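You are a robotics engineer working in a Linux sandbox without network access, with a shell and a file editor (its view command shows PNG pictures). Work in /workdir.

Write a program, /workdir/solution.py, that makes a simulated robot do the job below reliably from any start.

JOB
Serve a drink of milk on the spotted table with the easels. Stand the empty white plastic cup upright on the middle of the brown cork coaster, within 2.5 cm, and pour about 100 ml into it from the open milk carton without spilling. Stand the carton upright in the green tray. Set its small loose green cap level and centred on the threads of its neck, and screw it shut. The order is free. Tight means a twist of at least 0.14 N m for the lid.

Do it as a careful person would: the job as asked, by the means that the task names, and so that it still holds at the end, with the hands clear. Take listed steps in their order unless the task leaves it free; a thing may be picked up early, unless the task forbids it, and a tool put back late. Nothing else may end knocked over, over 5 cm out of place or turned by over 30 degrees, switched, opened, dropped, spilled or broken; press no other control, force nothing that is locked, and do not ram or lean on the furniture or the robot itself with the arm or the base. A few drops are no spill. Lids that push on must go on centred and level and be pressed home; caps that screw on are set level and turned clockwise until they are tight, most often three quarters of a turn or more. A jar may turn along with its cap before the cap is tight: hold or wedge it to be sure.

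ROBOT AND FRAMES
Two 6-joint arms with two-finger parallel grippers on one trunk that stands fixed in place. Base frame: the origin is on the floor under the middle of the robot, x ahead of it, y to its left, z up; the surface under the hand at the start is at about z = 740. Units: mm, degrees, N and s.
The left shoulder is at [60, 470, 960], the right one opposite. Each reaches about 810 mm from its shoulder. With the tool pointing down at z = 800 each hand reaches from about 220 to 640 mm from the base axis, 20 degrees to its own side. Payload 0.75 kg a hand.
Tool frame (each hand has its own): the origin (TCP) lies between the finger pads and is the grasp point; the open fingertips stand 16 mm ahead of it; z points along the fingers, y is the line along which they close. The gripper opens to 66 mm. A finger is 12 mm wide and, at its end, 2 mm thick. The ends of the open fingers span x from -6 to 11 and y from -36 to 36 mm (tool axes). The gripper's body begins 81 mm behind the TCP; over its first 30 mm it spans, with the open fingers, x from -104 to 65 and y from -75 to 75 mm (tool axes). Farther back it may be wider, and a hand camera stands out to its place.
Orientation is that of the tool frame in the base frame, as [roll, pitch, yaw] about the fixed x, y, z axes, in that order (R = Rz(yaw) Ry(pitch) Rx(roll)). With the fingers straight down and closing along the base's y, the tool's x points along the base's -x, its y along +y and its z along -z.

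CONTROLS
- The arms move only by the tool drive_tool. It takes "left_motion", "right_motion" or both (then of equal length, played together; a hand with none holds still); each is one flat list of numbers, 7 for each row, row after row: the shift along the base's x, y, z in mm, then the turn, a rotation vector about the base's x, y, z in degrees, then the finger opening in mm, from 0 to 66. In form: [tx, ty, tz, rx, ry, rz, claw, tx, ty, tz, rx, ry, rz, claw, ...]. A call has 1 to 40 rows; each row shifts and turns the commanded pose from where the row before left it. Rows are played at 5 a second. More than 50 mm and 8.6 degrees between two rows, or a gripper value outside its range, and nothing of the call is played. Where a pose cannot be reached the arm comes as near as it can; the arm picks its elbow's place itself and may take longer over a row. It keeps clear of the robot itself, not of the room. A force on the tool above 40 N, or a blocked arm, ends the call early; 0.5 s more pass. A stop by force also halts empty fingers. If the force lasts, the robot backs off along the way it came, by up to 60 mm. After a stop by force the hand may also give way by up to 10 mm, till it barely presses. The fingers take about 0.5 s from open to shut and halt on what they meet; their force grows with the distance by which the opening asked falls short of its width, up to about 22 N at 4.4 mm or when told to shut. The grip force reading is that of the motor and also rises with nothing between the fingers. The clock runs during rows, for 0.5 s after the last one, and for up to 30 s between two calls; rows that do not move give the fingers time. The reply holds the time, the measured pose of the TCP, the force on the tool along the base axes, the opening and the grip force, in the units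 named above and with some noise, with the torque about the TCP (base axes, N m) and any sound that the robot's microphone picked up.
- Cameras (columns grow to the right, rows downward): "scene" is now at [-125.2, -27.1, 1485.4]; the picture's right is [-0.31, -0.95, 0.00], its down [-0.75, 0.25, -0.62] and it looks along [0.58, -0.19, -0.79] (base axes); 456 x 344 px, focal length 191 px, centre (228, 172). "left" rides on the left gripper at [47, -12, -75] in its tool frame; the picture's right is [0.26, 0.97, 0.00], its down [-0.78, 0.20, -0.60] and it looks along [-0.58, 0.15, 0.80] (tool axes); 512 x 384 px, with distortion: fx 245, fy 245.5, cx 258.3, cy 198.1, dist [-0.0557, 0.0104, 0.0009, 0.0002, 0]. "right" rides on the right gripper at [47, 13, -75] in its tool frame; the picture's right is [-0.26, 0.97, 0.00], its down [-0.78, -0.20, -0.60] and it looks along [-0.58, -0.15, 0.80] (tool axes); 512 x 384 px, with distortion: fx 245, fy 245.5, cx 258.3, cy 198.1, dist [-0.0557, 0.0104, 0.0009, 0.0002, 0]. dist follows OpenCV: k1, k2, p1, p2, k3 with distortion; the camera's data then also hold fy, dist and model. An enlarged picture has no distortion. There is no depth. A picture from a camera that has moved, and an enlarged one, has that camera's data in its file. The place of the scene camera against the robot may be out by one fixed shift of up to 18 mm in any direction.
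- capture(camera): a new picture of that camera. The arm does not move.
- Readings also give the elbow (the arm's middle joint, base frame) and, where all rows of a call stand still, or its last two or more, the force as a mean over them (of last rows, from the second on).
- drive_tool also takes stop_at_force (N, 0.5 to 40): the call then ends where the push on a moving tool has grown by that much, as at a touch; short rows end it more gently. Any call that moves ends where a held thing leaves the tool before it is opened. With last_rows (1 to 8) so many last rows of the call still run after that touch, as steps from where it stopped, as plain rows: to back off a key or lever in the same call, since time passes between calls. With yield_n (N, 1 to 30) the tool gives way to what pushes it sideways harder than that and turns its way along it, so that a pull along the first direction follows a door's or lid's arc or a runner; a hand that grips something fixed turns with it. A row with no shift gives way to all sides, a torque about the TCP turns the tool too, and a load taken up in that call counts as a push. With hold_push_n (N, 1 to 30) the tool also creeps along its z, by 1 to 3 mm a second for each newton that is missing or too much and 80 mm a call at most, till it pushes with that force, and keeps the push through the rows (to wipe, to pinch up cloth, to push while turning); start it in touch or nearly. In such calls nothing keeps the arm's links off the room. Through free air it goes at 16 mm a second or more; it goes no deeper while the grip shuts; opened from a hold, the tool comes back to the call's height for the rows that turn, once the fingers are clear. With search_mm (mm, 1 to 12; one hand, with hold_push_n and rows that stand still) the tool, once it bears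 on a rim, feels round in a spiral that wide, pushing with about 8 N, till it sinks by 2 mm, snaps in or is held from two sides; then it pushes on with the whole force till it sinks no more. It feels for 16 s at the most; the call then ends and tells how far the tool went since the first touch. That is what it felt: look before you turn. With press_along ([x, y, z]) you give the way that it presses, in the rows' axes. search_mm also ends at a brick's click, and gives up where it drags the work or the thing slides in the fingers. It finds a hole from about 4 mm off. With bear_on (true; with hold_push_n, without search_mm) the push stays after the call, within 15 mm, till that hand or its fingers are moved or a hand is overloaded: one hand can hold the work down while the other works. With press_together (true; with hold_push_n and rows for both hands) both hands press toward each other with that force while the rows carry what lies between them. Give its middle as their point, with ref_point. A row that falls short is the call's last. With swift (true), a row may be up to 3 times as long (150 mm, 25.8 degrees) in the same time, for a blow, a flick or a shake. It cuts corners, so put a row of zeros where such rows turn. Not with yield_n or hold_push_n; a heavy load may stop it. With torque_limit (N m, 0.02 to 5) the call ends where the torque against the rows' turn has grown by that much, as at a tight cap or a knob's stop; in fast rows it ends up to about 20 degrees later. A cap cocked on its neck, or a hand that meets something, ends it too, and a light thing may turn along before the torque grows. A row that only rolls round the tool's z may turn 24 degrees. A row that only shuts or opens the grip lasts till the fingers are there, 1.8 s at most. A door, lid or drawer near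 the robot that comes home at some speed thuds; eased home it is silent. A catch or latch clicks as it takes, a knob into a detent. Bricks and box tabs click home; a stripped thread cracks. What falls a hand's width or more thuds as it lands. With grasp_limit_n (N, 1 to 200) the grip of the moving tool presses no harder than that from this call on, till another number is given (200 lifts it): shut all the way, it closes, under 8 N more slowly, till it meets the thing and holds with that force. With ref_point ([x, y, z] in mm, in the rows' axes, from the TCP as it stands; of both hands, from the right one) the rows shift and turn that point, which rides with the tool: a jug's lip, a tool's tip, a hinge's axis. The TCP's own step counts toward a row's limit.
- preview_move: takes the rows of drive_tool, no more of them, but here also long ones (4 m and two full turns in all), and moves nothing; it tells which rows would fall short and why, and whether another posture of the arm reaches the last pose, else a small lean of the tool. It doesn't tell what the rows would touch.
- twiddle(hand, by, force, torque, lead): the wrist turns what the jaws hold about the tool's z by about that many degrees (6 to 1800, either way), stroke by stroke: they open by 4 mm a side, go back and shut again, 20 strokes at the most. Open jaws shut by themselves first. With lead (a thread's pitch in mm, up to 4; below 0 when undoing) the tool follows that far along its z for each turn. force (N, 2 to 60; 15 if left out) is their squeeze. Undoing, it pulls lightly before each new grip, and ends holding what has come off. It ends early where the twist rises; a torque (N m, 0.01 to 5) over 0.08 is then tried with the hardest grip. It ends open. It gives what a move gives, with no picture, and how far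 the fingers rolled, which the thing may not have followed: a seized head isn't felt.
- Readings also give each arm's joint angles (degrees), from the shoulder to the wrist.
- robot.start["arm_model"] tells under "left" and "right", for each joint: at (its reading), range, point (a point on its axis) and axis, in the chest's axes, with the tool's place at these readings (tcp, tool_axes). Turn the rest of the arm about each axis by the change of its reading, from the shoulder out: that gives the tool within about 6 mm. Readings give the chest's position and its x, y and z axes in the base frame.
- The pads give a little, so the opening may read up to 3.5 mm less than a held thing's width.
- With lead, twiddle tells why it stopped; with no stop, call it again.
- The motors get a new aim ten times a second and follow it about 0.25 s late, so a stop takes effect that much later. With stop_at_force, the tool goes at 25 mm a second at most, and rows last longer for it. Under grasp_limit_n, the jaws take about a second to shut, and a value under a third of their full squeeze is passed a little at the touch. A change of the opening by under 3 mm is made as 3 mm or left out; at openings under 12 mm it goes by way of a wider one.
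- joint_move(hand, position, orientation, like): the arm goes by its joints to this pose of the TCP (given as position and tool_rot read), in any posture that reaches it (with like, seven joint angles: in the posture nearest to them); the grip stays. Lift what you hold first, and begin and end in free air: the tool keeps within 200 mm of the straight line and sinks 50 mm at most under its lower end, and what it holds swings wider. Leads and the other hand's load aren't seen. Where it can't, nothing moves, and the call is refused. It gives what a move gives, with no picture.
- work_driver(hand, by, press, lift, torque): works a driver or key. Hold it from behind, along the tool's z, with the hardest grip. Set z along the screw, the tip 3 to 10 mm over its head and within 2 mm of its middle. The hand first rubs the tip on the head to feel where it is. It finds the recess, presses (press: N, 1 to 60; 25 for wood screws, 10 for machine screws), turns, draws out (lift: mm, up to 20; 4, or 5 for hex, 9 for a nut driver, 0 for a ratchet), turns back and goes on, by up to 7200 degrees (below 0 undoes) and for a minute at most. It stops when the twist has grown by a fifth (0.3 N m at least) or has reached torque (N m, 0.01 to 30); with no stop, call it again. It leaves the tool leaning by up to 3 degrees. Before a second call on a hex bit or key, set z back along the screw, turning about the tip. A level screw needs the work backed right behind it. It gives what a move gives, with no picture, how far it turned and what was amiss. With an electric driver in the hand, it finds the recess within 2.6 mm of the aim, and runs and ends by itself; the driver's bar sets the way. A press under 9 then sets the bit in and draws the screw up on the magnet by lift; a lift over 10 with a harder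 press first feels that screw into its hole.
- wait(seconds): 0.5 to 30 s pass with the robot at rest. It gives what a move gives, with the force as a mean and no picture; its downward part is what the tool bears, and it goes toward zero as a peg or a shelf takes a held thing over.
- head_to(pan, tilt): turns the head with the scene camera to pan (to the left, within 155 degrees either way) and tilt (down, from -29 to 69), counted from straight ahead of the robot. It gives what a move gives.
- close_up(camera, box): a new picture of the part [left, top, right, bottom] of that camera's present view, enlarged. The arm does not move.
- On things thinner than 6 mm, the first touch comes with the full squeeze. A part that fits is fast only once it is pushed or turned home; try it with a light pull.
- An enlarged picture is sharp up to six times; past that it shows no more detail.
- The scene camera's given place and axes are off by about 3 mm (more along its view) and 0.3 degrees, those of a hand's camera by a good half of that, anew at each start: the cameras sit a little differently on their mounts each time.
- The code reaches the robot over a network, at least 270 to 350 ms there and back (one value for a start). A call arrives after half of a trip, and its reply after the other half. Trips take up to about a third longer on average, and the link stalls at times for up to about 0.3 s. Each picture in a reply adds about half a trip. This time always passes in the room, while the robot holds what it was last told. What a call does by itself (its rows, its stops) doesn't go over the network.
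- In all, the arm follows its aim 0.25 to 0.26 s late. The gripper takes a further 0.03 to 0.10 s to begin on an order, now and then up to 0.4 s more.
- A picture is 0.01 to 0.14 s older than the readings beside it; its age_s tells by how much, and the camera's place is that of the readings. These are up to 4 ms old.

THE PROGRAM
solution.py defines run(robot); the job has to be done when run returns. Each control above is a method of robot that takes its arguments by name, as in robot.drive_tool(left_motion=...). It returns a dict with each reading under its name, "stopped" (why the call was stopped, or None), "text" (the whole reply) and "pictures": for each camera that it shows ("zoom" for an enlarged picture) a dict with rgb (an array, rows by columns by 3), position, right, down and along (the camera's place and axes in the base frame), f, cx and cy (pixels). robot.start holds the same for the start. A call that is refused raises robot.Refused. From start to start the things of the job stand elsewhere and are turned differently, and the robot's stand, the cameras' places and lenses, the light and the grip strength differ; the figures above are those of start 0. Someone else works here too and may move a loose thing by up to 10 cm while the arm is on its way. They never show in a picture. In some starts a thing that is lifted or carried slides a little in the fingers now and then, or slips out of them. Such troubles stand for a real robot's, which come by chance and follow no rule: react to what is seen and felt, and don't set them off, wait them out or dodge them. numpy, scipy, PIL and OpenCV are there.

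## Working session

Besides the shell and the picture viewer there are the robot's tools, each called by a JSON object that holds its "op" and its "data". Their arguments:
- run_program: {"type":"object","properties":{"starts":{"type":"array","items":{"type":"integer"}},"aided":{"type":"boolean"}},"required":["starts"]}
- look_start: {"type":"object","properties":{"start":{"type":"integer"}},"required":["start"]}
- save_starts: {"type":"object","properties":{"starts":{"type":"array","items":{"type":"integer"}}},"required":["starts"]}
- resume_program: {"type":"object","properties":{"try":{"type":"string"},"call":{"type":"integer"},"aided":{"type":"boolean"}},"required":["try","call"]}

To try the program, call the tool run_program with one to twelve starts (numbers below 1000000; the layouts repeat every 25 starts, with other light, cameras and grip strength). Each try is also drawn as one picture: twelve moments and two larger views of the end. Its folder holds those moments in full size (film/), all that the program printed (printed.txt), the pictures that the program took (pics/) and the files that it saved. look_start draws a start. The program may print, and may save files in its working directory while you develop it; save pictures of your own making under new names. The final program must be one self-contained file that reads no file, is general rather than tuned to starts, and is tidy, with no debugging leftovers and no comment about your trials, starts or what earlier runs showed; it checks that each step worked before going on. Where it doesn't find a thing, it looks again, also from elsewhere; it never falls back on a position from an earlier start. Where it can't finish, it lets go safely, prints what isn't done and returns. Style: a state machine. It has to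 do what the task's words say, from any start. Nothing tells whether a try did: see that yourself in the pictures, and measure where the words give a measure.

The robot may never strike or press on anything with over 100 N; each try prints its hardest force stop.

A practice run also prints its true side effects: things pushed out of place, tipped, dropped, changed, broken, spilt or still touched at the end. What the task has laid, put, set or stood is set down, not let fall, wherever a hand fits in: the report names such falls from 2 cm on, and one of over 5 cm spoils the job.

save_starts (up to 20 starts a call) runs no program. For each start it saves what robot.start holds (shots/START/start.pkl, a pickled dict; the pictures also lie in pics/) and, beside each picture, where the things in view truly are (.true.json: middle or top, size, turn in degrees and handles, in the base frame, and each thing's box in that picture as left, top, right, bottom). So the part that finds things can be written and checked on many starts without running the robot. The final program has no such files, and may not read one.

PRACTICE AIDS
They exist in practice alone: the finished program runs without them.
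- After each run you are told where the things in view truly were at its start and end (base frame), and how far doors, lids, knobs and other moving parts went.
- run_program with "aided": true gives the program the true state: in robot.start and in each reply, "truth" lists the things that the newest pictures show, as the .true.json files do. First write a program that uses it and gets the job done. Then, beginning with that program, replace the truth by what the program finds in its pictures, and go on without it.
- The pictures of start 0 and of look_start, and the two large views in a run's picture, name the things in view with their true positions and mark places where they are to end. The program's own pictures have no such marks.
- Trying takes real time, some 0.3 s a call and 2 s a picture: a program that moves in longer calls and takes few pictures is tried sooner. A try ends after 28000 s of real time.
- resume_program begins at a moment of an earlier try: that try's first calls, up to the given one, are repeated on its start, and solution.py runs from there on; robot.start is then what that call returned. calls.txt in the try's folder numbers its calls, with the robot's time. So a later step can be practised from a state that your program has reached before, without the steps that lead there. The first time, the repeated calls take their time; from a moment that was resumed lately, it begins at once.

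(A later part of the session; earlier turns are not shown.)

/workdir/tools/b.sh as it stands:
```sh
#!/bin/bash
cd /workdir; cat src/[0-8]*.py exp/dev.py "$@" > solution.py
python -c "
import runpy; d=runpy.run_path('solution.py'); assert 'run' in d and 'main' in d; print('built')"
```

```bash
cd /workdir && cat src/10_geometry.py src/20_cameras.py
```

```text
"""Serves a drink of milk: cup onto the coaster, 100 ml poured, carton into the tray, cap screwed on.

Units are mm, degrees and s. All places are kept in one table frame, which is tied to the
spots of the tablecloth: every picture that shows spots gives its camera's true pose, and
so corrects the arms' readings.
"""
import copy
from collections import Counter, namedtuple
from contextlib import suppress
from itertools import islice, product

import cv2
import numpy as np
from scipy import ndimage
from scipy.optimize import least_squares
from scipy.spatial.transform import Rotation

TABLE, PLATFORM = 740.0, 833.0
UP = np.array([0.0, 0.0, 1.0])


class Trouble(Exception):
    """A step did not work; it may be tried again."""


class Stopped(Trouble):
    """The robot ended a move early."""


# ---------------------------------------------------------------- geometry

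def turn(vector):
    return Rotation.from_rotvec(np.radians(vector)).as_matrix()


def turn_of(matrix):
    return np.degrees(Rotation.from_matrix(matrix).as_rotvec())


def about_z(angle):
    c, s = np.cos(np.radians(angle)), np.sin(np.radians(angle))
    return np.array([[c, -s, 0.0], [s, c, 0.0], [0.0, 0.0, 1.0]])


def about_y(angle):
    c, s = np.cos(np.radians(angle)), np.sin(np.radians(angle))
    return np.array([[c, 0.0, s], [0.0, 1.0, 0.0], [-s, 0.0, c]])


def wrap(angle):
    return (angle + 180) % 360 - 180


def length(vector):
    return np.linalg.norm(vector, axis=-1)


def unit(vector):
    return vector / length(vector)[..., None]


def heading_of(vector):
    return np.degrees(np.arctan2(vector[1], vector[0]))


def circle(radius, z=0.0, count=48):
    angles = np.arange(count) * 2 * np.pi / count
    return np.c_[radius * np.cos(angles), radius * np.sin(angles), np.full(count, z)]


def rectangle(half_x, half_y, z=0.0):
    return np.array([[half_x, half_y, z], [-half_x, half_y, z], [-half_x, -half_y, z], [half_x, -half_y, z]])


class Pose:
    """A place and an orientation; `a @ b` chains poses, `a.apply(x)` maps points."""

    def __init__(self, p=(0.0, 0.0, 0.0), R=np.eye(3)):
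        self.p, self.R = np.array(p, float), np.array(R, float)

    def __matmul__(self, other):
        return Pose(self.apply(other.p), self.R @ other.R)

    def apply(self, points):
        return np.asarray(points, float) @ self.R.T + self.p

    def local(self, points):
        return (np.asarray(points, float) - self.p) @ self.R

    def inverse(self):
        return Pose(-self.p @ self.R, self.R.T)

    def shifted(self, shift):
        return Pose(self.p + shift, self.R)

    def turned(self, vector):
        return Pose(self.p, turn(vector) @ self.R)

    def towards(self, other, part):
        return Pose(self.p + part * (other.p - self.p), turn(part * turn_of(other.R @ self.R.T)) @ self.R)

    def gap(self, other):
        """Shift and turn that lead to the other pose."""
        return np.r_[other.p - self.p, turn_of(other.R @ self.R.T)]

    def at_height(self, z):
        return Pose((*self.p[:2], z), self.R)

    @property
    def yaw(self):
        return heading_of(self.R[:, 0])

    @property
    def tilt(self):
        return np.degrees(np.arccos(np.clip(self.R[2, 2], -1, 1)))


def standing(x, y, z, yaw=0.0):
    return Pose((x, y, z), about_z(yaw))


def aimed(point, heading, pitch, flipped=False):
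    """Tool pose pointing along `heading`, `pitch` below the level; flipped has the camera on top."""
    return Pose(point, about_z(heading) @ about_y(90 + pitch) @ about_z(180 * flipped))


# ---------------------------------------------------------------- cameras and the cloth

class View:
    """A picture with its camera model."""

    def __init__(self, picture):
        self.rgb = np.ascontiguousarray(picture["rgb"], np.uint8)
        u, _, v = np.linalg.svd(np.array([picture["right"], picture["down"], picture["along"]], float).T)
        self.pose = Pose(picture["position"], u @ v)
        self.focal = np.array([picture["f"], picture.get("fy", picture["f"])], float)
        self.centre = np.array([picture["cx"], picture["cy"]], float) - 0.5
        self.dist = np.array(picture["dist"], float) if "dist" in picture else None
        self.size = np.array(self.rgb.shape[1::-1])

    def placed(self, pose):
        view = copy.copy(self)
        view.pose = pose
        return view

    def project(self, points):
        d = self.pose.local(points)
        depth = np.maximum(d[..., 2], 1e-3)
        x, y = d[..., 0] / depth, d[..., 1] / depth
        if self.dist is not None:
            k1, k2, p1, p2, k3 = self.dist
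            r2 = np.minimum(x * x + y * y, 3.0)
            gain = 1 + r2 * (k1 + r2 * (k2 + r2 * k3))
            skew_x, skew_y = np.clip(x, -2, 2), np.clip(y, -2, 2)
            x, y = (x * gain + 2 * p1 * skew_x * skew_y + p2 * (r2 + 2 * skew_x ** 2),
                    y * gain + 2 * p2 * skew_x * skew_y + p1 * (r2 + 2 * skew_y ** 2))
        return np.clip(np.stack([x, y], -1) * self.focal + self.centre, -2e4, 2e4)

    def rays(self, pixels):
        flat = (np.asarray(pixels, float) - self.centre) / self.focal
        if self.dist is not None:
            flat = cv2.undistortPoints(flat.reshape(-1, 1, 2), np.eye(3), self.dist).reshape(flat.shape)
        return unit(np.concatenate([flat, np.ones(flat.shape[:-1] + (1,))], -1) @ self.pose.R.T)

    def on_level(self, pixels, z):
        rays = self.rays(pixels)
        return self.pose.p + rays * ((z - self.pose.p[2]) / rays[..., 2])[..., None]

    def shows(self, pixels, margin=1):
        return np.all((pixels >= margin) & (pixels <= self.size - 1 - margin), -1)

    def box(self, point, radius):
        """The part of the picture, in its own shape, that holds a ball round the point."""
        depth = max(self.pose.local(point)[2], radius)
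        half = self.size / 2 * np.clip(2 * radius * self.focal[0] / depth / self.size[1], 1 / 6, 1)
        middle = np.clip(self.project(point), half, self.size - half)
        return [int(round(x)) for x in (*(middle - half), *(middle + half))]

    def sample(self, pixels):
        grid = np.asarray(pixels, np.float32)
        return cv2.remap(self.rgb.astype(np.float32), grid[..., 0], grid[..., 1], cv2.INTER_LINEAR,
                         borderMode=cv2.BORDER_REPLICATE)

    def from_above(self, low, high, z, step):
        """The level z as a map: colours, the points they belong to, and where the picture covers it."""
        x, y = np.meshgrid(np.arange(low[0], high[0], step), np.arange(low[1], high[1], step), indexing="ij")
        points = np.stack([x, y, np.full(x.shape, float(z))], -1)
        pixels = self.project(points)
        return self.sample(pixels), points, self.shows(pixels)


def disc(radius):
    return cv2.getStructuringElement(cv2.MORPH_ELLIPSE, (2 * radius + 1, 2 * radius + 1))


class Cloth:
    """The tablecloth's lattice of spots. The spots' differing shades tell one from the other."""

    CELL = 43.7 * np.array([[0.0, 1.0], [0.6, 0.5]])
    INDEX = np.linalg.inv(CELL)

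    def __init__(self):
        self.origin = None
        self.known = []

    @staticmethod
    def spots(view):
        """Rays to the spots in a picture."""
        step = 1.25
        colour, points, covered = view.from_above((100, -800), (900, 800), TABLE, step)
        colour = cv2.GaussianBlur(colour, (0, 0), 0.8)
        red = colour[..., 0]
        dark = 1 - red / np.maximum(cv2.morphologyEx(red, cv2.MORPH_CLOSE, disc(7)), 1)
        _, _, stats, centres = cv2.connectedComponentsWithStats(((dark > 0.15) & covered).astype(np.uint8))
        rows, cols = np.mgrid[-9:10, -9:10]
        radius = np.hypot(rows, cols)
        ring, core = (radius > 6.5) & (radius < 9), radius < 6.5
        found = []
        for stat, centre in zip(stats[1:], centres[1:]):
            col, row = np.round(centre).astype(int)
            patch = np.s_[row - 9:row + 10, col - 9:col + 10]
            if not 12 < stat[4] < 130 or max(stat[2:4]) > 17 or min(row, col) < 9:
                continue
            if covered[patch].shape != ring.shape or not covered[patch][ring].all():
                continue
            around = colour[patch][ring]
            r, g, b = around.mean(0)
            if around[:, 0].min() < 0.72 * r or r < 55 or b < 0.6 * r or g > 1.1 * r:
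                continue
            depth = dark[patch] * core
            weight = np.maximum(depth - 0.4 * depth.max(), 0)
            found.append(points[row, col] + step * np.array([(weight * rows).sum(), (weight * cols).sum(), 0]) / weight.sum())
        return unit(np.reshape(found, (-1, 3)) - view.pose.p)

    @classmethod
    def nearest(cls, points):
        """Indices of the lattice nodes nearest to points."""
        corners = np.floor(points @ cls.INDEX)[:, None] + np.array([[0, 0], [0, 1], [1, 0], [1, 1]])
        best = np.argmin(length(corners @ cls.CELL - points[:, None]), 1)
        return corners[np.arange(len(points)), best]

    @classmethod
    def fit(cls, rays, height, doubt):
        """Turn, place (up to a lattice step) and height of a camera, and how well they are known."""
        def ground(x):
            d = rays @ turn(x[3:]).T
            return x[:2] - d[:, :2] / d[:, 2:] * x[2]

        angles = np.linspace(-doubt, doubt, 2 * int(max(doubt, 2.5) + 0.5) + 1)
        turns = np.stack(np.meshgrid(angles, angles, angles), -1).reshape(-1, 3)
        d = np.einsum("nij,kj->nki", turn(turns), rays)
        phase = -d[..., :2] / d[..., 2:] @ (2 * np.pi * np.c_[cls.INDEX, cls.INDEX.sum(1)])
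        guesses = []
        for h in height + height * np.linspace(-0.036, 0.036, 7):
            waves = np.exp(1j * (phase * h).astype(np.float32)).sum(1)
            strength = np.abs(waves).sum(1)
            for i in np.argsort(-strength)[:2]:
                guesses.append((strength[i], np.r_[-np.angle(waves[i, :2]) / (2 * np.pi) @ cls.CELL, h, turns[i]]))
        best = None
        for _, x in sorted(guesses, key=lambda guess: -guess[0])[:4]:
            for scale in (3.0, 1.5, 0.7, 0.4):
                nodes = cls.nearest(ground(x))
                result = least_squares(lambda x: (ground(x) - nodes @ cls.CELL).ravel(), x,
                                       loss="cauchy", f_scale=scale, max_nfev=15)
                x = result.x
            miss = length(result.fun.reshape(-1, 2))
            score = np.exp(-miss ** 2 / 2).sum()
            if best is None or score > best[0]:
                spread = 0.2 * np.linalg.inv(result.jac.T @ result.jac + 1e-6 * np.eye(6))
                best = score, x, spread, np.sum(miss < 1.2)
        return best[1:]

    def shades(self, view):
        """Brightness of each spot against the cloth round it; nan where it is hidden."""
        nodes = self.origin + np.mgrid[-35:20, 0:36].reshape(2, -1).T @ self.CELL
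        pixels = view.project(np.c_[nodes, np.full(len(nodes), TABLE)][:, None] + np.r_[[[0, 0, 0]], circle(10, 0, 8)])
        red = view.sample(pixels)[..., 0]
        around = red[:, 1:].mean(1)
        plain = view.shows(pixels).all(1) & (red[:, 1:].min(1) > 0.8 * around) & (around > 70)
        return np.where(plain, red[:, 0] / np.maximum(around, 1), np.nan)

    def likeness(self, views, camera):
        total = 0.0
        for seen in (self.shades(view.placed(camera)) for view in views):
            for known in self.known:
                both = np.isfinite(seen + known)
                if both.sum() > 10:
                    total += np.corrcoef(seen[both], known[both])[0, 1] * both.sum() / 10
        return total

    def locate(self, views, doubt, reach):
        """True pose and covariance of the camera that took the views, or None if the spots don't tell.

        The views' own pose may be out by `doubt` degrees and by `reach` mm. The first camera fixes the frame.
        """
        guess = views[0].pose
        rays = np.concatenate([self.spots(view) for view in views])
        if len(rays) < 12:
            return None
        x, spread, agreeing = self.fit(rays, guess.p[2] - TABLE, doubt)
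        if agreeing < max(12, 0.4 * len(rays)) or length(x[3:]) > 2 * doubt + 1:
            return None
        R = turn(x[3:]) @ guess.R
        if self.origin is None:
            self.origin = guess.p[:2] - x[:2]
            self.known = [self.shades(view.placed(Pose((*guess.p[:2], TABLE + x[2]), R))) for view in views]
        steps = self.nearest((guess.p[:2] - self.origin - x[:2])[None]) + np.mgrid[-2:3, -2:3].reshape(2, -1).T
        cameras = [Pose((*place, TABLE + x[2]), R) for place in self.origin + x[:2] + steps @ self.CELL
                   if length(place - guess.p[:2]) < reach]
        if len(cameras) > 1:
            scores = [self.likeness(views, camera) - (2 * length((camera.p - guess.p)[:2]) / reach) ** 2 / 2 for camera in cameras]
            second, best = np.argsort(scores)[-2:]
            cameras = [cameras[best]] if scores[best] - scores[second] > 1.5 else []
        return (cameras[0], spread) if cameras else None
```

```bash
cd /workdir && cat src/25_things.py src/45_milk.py; ls src
```

```text
# ---------------------------------------------------------------- finding things

def logs(rgb):
    return np.log(rgb + 8.0)


def green(rgb):
    light = logs(rgb)
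    return np.clip((light[..., 1] - np.maximum(light[..., 0], light[..., 2])) / 0.3, 0, 1)


def pale(rgb):
    return 1 - green(rgb)


def brown(rgb):
    light = logs(rgb)
    return np.clip((light[..., 0] - light[..., 2] - 0.38) / 0.3, 0, 1) * (rgb[..., 0] > rgb[..., 1])


def black(rgb):
    return -rgb.max(-1) / 150


def silhouette(corners, view, pose):
    """Points along the outline of a convex body, in its own frame, and the outward normals across the sight lines."""
    hull = cv2.convexHull(view.project(pose.apply(corners)).astype(np.float32), returnPoints=False)[:, 0]
    points, tangents = [], []
    for start, end in zip(corners[hull], corners[np.roll(hull, -1)]):
        count = int(length(end - start) / 2.5) + 1
        points.append(start + (np.arange(count) + 0.5)[:, None] / count * (end - start))
        tangents.append(np.tile(end - start, (count, 1)))
    points = np.concatenate(points)
    return points, unit(np.cross(np.concatenate(tangents) @ pose.R.T, pose.apply(points) - view.pose.p))


def trace(view, points, normals, shade, reach):
    """How far out the edge lies across each outline point, how strong it is, and whether that place is in view.

    The edge is the steepest change of colour near to where `shade` falls; with no shade, anywhere.
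    """
    pixel = np.mean(length(points - view.pose.p)) / view.focal[0]
    reach = max(reach, 1.5 * pixel)
    step = max(pixel / 2, reach / 20)
    offsets = step * np.arange(-int(reach / step) - 4, int(reach / step) + 5)
    pixels = view.project(points[:, None] + offsets[:, None] * normals[:, None])
    colour = cv2.GaussianBlur(view.sample(pixels), (5, 3), 1.0, sigmaY=0.7)
    steep = strength = length(colour[:, :-4] - colour[:, 4:]) / 45
    if shade is not None:
        strength = ndimage.maximum_filter1d(shade(colour[:, :-4]) - shade(colour[:, 4:]), 7, axis=1)
        steep = steep * np.maximum(strength, 0)
    offsets, rows = offsets[2:-2], np.arange(len(points))
    peak = 1 + np.argmax((steep * np.exp(-0.5 * (offsets / reach) ** 2))[:, 1:-1], 1)
    before, at, after = (steep[rows, peak + i] for i in (-1, 0, 1))
    finer = np.clip(0.5 * (after - before) / np.maximum(2 * at - before - after, 1e-6), -1, 1)
    return offsets[peak] + step * finer, strength[rows, peak], view.shows(pixels).all(1) & ((colour.max(2).min(1) > 38) | (shade is black))


def hidden(view, points, hiders):
    """Which points lie behind any of the convex bodies that are given by their corners."""
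    pixels = view.project(points)
    behind = np.zeros(pixels.shape[:-1], bool)
    for corners in hiders:
        hull = cv2.convexHull(view.project(corners).astype(np.float32))[:, 0]
        edges = np.roll(hull, -1, 0) - hull
        inward = np.c_[-edges[:, 1], edges[:, 0]]
        behind |= np.all(pixels @ inward.T > np.sum(hull * inward, 1), -1)
    return behind


def plan_view(views, z, hiders=(), step=2.0):
    """The work area at one level, seen from above: colours, their points, and where anything is known."""
    maps = [view.from_above((160, -520), (760, 520), z, step) for view in views]
    colour, points, known = np.zeros_like(maps[0][0]), maps[0][1], np.zeros_like(maps[0][2])
    for view, (part, _, covered) in zip(views, maps):
        covered = covered & ~hidden(view, points, hiders)
        colour[covered] = part[covered]
        known |= covered
    return colour, points, known


class Shape:
    """A thing's convex parts, each with the shade that tells it from what lies round it."""

    def __init__(self, *parts):
        self.parts = parts

    def fit(self, pose, views, doubt=(5, 5, 0, 0, 0, 5), reaches=(6, 4, 2.5, 1.5, 1.5), hiders=()):
        """The pose at which the outlines lie on the pictures' edges, and the share of them that does.

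        `doubt` tells how far the given pose may be out, along and about its own axes.
        """
        start, share = pose, 0.0
        axes = np.kron(np.eye(2), pose.R)
        stiffness = axes @ np.diag(1 / np.maximum(np.array(doubt, float), 1e-3) ** 2) @ axes.T
        for reach in reaches:
            rows, misses, grains, total, visible = [], [], [], 0, 0
            for view in views:
                for corners, shade in self.parts:
                    points, normals = silhouette(corners, view, pose)
                    points = pose.apply(points)
                    miss, strength, shown = trace(view, points, normals, shade, reach)
                    shown &= ~hidden(view, points, hiders)
                    good = shown & (strength > 0.15)
                    rows.append(np.c_[normals, np.radians(np.cross(points - pose.p, normals))][good])
                    misses.append(miss[good])
                    grains.append(np.maximum(length(points[good] - view.pose.p) / view.focal[0], 1.0))
                    total, visible = total + len(points), visible + shown.sum()
            rows, misses, grains = map(np.concatenate, (rows, misses, grains))
            change = np.zeros(6)
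            for _ in range(6):
                weights = 1 / (1 + ((misses - rows @ change) / (0.35 * reach * grains)) ** 2) ** 2
                change = np.linalg.solve(rows.T * weights @ rows + stiffness,
                                         rows.T * weights @ misses + stiffness @ pose.gap(start))
            pose = pose.shifted(change[:3]).turned(change[3:])
            share = np.sum(np.abs(misses - rows @ change) < 0.8 * grains) / max(visible, 0.7 * total)
        return pose, share

    def refit(self, pose, view, doubt, hiders=()):
        """Fits a held thing, which may have slid in the fingers: downward or, if it is tipped over, either way."""
        fits = []
        for slide in (0, 6, 13, 20, 29) if pose.tilt < 85 else (0, 6, -7, 13, -14, 20):
            fitted, share = self.fit(pose @ Pose(-slide * UP), [view], doubt, hiders=hiders)
            fits.append((share - 0.1 * (slide != 0), fitted, share))
            if share > 0.6:
                break
        return max(fits, key=lambda fit: fit[0])[1:]


class Kind(Shape):
    """A thing that stands on the table: its outlines, its box, and its look from above at one level."""

    def __init__(self, name, parts, size, level, round_=False, hole=0.0):
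        super().__init__(*parts)
        self.name, self.level, self.round, self.hole = name, level, round_, hole
        self.half = np.array(size, float) / 2

    def corners(self, pose, margin=0.0):
        half_x, half_y, half_z = self.half + margin
        if self.round:
            return pose.apply(np.r_[circle(half_x, 2 * half_z - margin, 16), circle(0.7 * half_x, 0, 16)])
        return pose.apply(np.r_[rectangle(half_x, half_y), rectangle(half_x, half_y, 2 * half_z - margin)])

    def scores(self, colour, known, yaw):
        """How well the plan view, at each place, has the thing's colour inside its outline and not outside."""
        reach = int(length(self.half[:2]) / 2) + 8
        x, y = np.moveaxis(2.0 * np.moveaxis(np.mgrid[-reach:reach + 1, -reach:reach + 1], 0, -1) @ about_z(yaw)[:2, :2], -1, 0)
        radius = np.hypot(x, y)
        out = radius - self.half[0] if self.round else np.maximum(abs(x) - self.half[0], abs(y) - self.half[1])
        shade = self.parts[0][1]
        if shade is None:
            return rim_scores(colour, known, abs(out) < 1.5, np.arctan2(y, x))
        zones = [((out < -1) & (radius >= 1.4 * self.hole), 1.0), ((out > 3) & (out < 13), -1.0), (radius < self.hole, -0.6)]
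        zones = [(zone, weight) for zone, weight in zones if zone.any()]
        kernel = sum(weight * zone / zone.sum() for zone, weight in zones) / sum(abs(weight) for _, weight in zones)
        return cv2.filter2D((2 * shade(colour) - 1) * known, -1, kernel, borderType=cv2.BORDER_CONSTANT)

    def search(self, views, hiders, possible):
        """The best fitting pose at the `possible` places in the views and the share of its outline that is seen, or None."""
        colour, points, known = plan_view(views, TABLE + self.level, hiders)
        yaws = [0] if self.round else np.arange(0, 180, 7.5)
        scores = np.array([self.scores(colour, known, yaw) for yaw in yaws])
        best, found = scores.max(0) * possible(points), []
        for _ in range(3):
            row, col = np.unravel_index(np.argmax(best), best.shape)
            if best[row, col] < 0.3:
                break
            guess = standing(*points[row, col, :2], TABLE, yaws[np.argmax(scores[:, row, col])])
            showing = [view for view in views if view.shows(view.project(points[row, col]), -30)]
            pose, share = self.fit(guess, showing, hiders=hiders)
            found.append((best[row, col] + share, pose, share))
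            best[max(row - 10, 0):row + 11, max(col - 10, 0):col + 11] = 0
        return max(found, key=lambda option: option[0])[1:] if found else None


def rim_scores(colour, known, ring, angles):
    """How well the plan view's edges, at each place, run along a ring."""
    light = cv2.GaussianBlur(logs(colour), (0, 0), 0.7)
    slope = cv2.Sobel(light, -1, 0, 1) + 1j * cv2.Sobel(light, -1, 1, 0)
    edge = (slope ** 2).sum(-1) / ((abs(slope) ** 2).sum(-1) + 0.02) * cv2.erode(known.astype(np.uint8), disc(2))
    return sum(cv2.filter2D(part, -1, ring * wave(2 * angles) / ring.sum(), borderType=cv2.BORDER_CONSTANT)
               for part, wave in ((edge.real.astype(np.float32), np.cos), (edge.imag.astype(np.float32), np.sin)))


FLAP_TIP, CARTON_TOP, NECK_TOP, NECK_RADIUS, LIP_RADIUS = 163.5, 192.0, 203.5, 10.7, 9.25
CUP_HEIGHT, CUP_RADIUS, CUP_FOOT = 83.0, 35.0, 22.8
CAP_HEIGHT, TRAY_FLOOR, COASTER_HEIGHT = 11.0, 4.0, 4.0

NECK = np.r_[circle(16.2, CARTON_TOP + 0.8), circle(NECK_RADIUS, NECK_TOP)]
CARTON = Kind("carton", [(rectangle(44.7, 29.2, CARTON_TOP), green), (NECK, pale)], (90, 61, CARTON_TOP), CARTON_TOP, hole=13.0)
CUP = Kind("cup", [(circle(CUP_RADIUS, CUP_HEIGHT), None), (np.r_[circle(CUP_RADIUS, CUP_HEIGHT), circle(CUP_FOOT)], None)],
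           (70, 70, CUP_HEIGHT), CUP_HEIGHT, round_=True)
COASTER = Kind("coaster", [(np.r_[rectangle(44.7, 44.7), rectangle(44.7, 44.7, COASTER_HEIGHT)], brown)], (90, 90, 4), 3.0)
TRAY = Kind("tray", [(np.r_[rectangle(100, 80), rectangle(100, 80, 25)], green)], (204, 160, 25), 13.0)
CAP = Kind("cap", [(np.r_[circle(13.7, 0.7), circle(13.4, 8.5), circle(12.3, CAP_HEIGHT - 0.5)], green)], (28, 28, CAP_HEIGHT), 6.0, round_=True)
KINDS = CARTON, CUP, TRAY, COASTER, CAP
CARTON_BODY = Shape((np.r_[rectangle(44.7, 29.5, 5), rectangle(44.7, 29.5, CARTON_TOP)], None))
FINGERS = Shape(*[(np.array([[-1.7, 33.1, 16], [8.7, 33.1, 16], [11.5, 46.5, -4], [-8.5, 34.9, -4]]) * (1, side, 1), black)
                  for side in (1, -1)])


def flap_shift(view, carton):
    """How far below its place the tip of the green flap shows on the carton's near, narrow face, if that is plain."""
    heights = np.arange(65.0, CARTON_TOP)
    pixels = view.project(carton.apply([[(-45.5, y, z) for y in range(-5, 6)] for z in heights]))
    flap = ndimage.binary_opening(((green(view.sample(pixels)) > 0.5) & view.shows(pixels)).any(1), np.ones(4))
    shift = FLAP_TIP - heights[np.argmax(flap)]
    return shift if flap.any() and shift > 6 else 0.0


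def shows_cap(view, carton):
    """Whether the green cap, not the white neck, tops the carton."""
    return green(view.sample(view.project(carton.apply([circle(radius, NECK_TOP + 1) for radius in (4, 8)])))).mean() > 0.35


def find_platform(view):
    """How far forward the robot's plain platform reaches."""
    colour, points, _ = view.from_above((148, 20), (205, 320), PLATFORM, 1.0)
    light = np.median(logs(colour), 1)
    changes = length(light[4:] - light[:-4]) > 0.1
    return points[np.argmax(changes) + 4, 0, 0] if changes.any() else points[-1, 0, 0]


def find_easels(views, hiders=()):
    """The front and the two ends of each easel's ledge, as (x, least y, most y)."""
    colour, points, known = plan_view(views, TABLE + 35, hiders)
    known &= (colour.max(-1) > 75) | (green(colour) > 0.5)
    wood = ((brown(colour) > 0.4) & known).astype(np.uint8)
    wood = cv2.morphologyEx(wood, cv2.MORPH_CLOSE, np.ones((1, 5), np.uint8))
    bars = cv2.morphologyEx(wood, cv2.MORPH_OPEN, np.ones((3, 70), np.uint8))
    count, labels = cv2.connectedComponents(bars)
    ledges = []
    for label in range(1, count):
        front = np.argmax((labels == label).any(1))
        band = (labels[front:front + 12] == label).any(0)
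        runs, _ = ndimage.label(band | ~known[front:front + 12].any(0))
        ends = points[front, np.isin(runs, runs[band]), 1][[0, -1]]
        ledges.append((points[front, 0, 0], *ends))
    return [(x, low, high) for x, low, high in ledges
            if not any(other[0] < x and other[1] < (low + high) / 2 < other[2] for other in ledges)]


# ---------------------------------------------------------------- the milk in the cup

def wall_radius(height):
    return 22.0 + 12.0 * height / CUP_HEIGHT


def volume_at(level):
    """Millilitres that fill the cup to a height above its foot."""
    floor = 2.0
    low, high = wall_radius(floor), wall_radius(level)
    return np.pi / 3000 * max(level - floor, 0) * (low ** 2 + low * high + high ** 2)


def far_wall(cup, eye, heights):
    """Points on the part of the inner wall that faces the eye, in rows of equal height."""
    angles = np.radians(heading_of(cup.p - eye) + np.linspace(-40, 40, 41))
    radii = wall_radius(heights)[:, None]
    return cup.p + np.stack([radii * np.cos(angles), radii * np.sin(angles), heights[:, None] + 0 * angles], -1)


class Gauge:
    """Reads the milk's level on the cup's far wall: an edge, bright below, that the empty cup did not have."""

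    HEIGHTS = np.arange(76, 2, -0.5)

    def __init__(self, cup, view, hiders):
        self.empty, self.seen = self.unroll(cup, view, hiders)

    def unroll(self, cup, view, hiders):
        """The wall's brightness by height and angle, and where it is in sight."""
        eye = view.pose.p
        wall = far_wall(cup, eye, self.HEIGHTS)
        pixels = view.project(wall)
        at_rim = view.on_level(pixels, cup.p[2] + CUP_HEIGHT)
        light = logs(view.sample(pixels)).mean(-1)
        lit = ndimage.binary_erosion(light > logs(np.percentile(view.rgb, 90) / 3), np.ones((5, 3)), border_value=1)
        seen = (length((at_rim - cup.p)[..., :2]) < CUP_RADIUS - 2.5) & ~hidden(view, wall, hiders) & lit
        return cv2.GaussianBlur(light, (0, 0), 1.5), seen

    def read(self, cup, view, hiders):
        """Millilitres in the cup; 0 while no level shows."""
        light, seen = self.unroll(cup, view, hiders)
        rise = light[6:] - light[:-6] - np.maximum(self.empty[6:] - self.empty[:-6], 0) * (self.seen[6:] & self.seen[:-6])
        rise = np.ma.masked_array(rise, ~(seen[6:] & seen[:-6]))
        edge = np.where(rise.count(1) >= 10, np.ma.median(rise, 1).filled(0), 0)
        row = np.argmax(edge)
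        return volume_at(self.HEIGHTS[row + 3]) if edge[row] > 0.07 else 0.0
10_geometry.py
20_cameras.py
25_things.py
30_arm.py
40_room.py
45_milk.py
50_plan.py
60_skills.py
70_job.py
```

```bash
cd /workdir && tools/b.sh
```

```text
built
```

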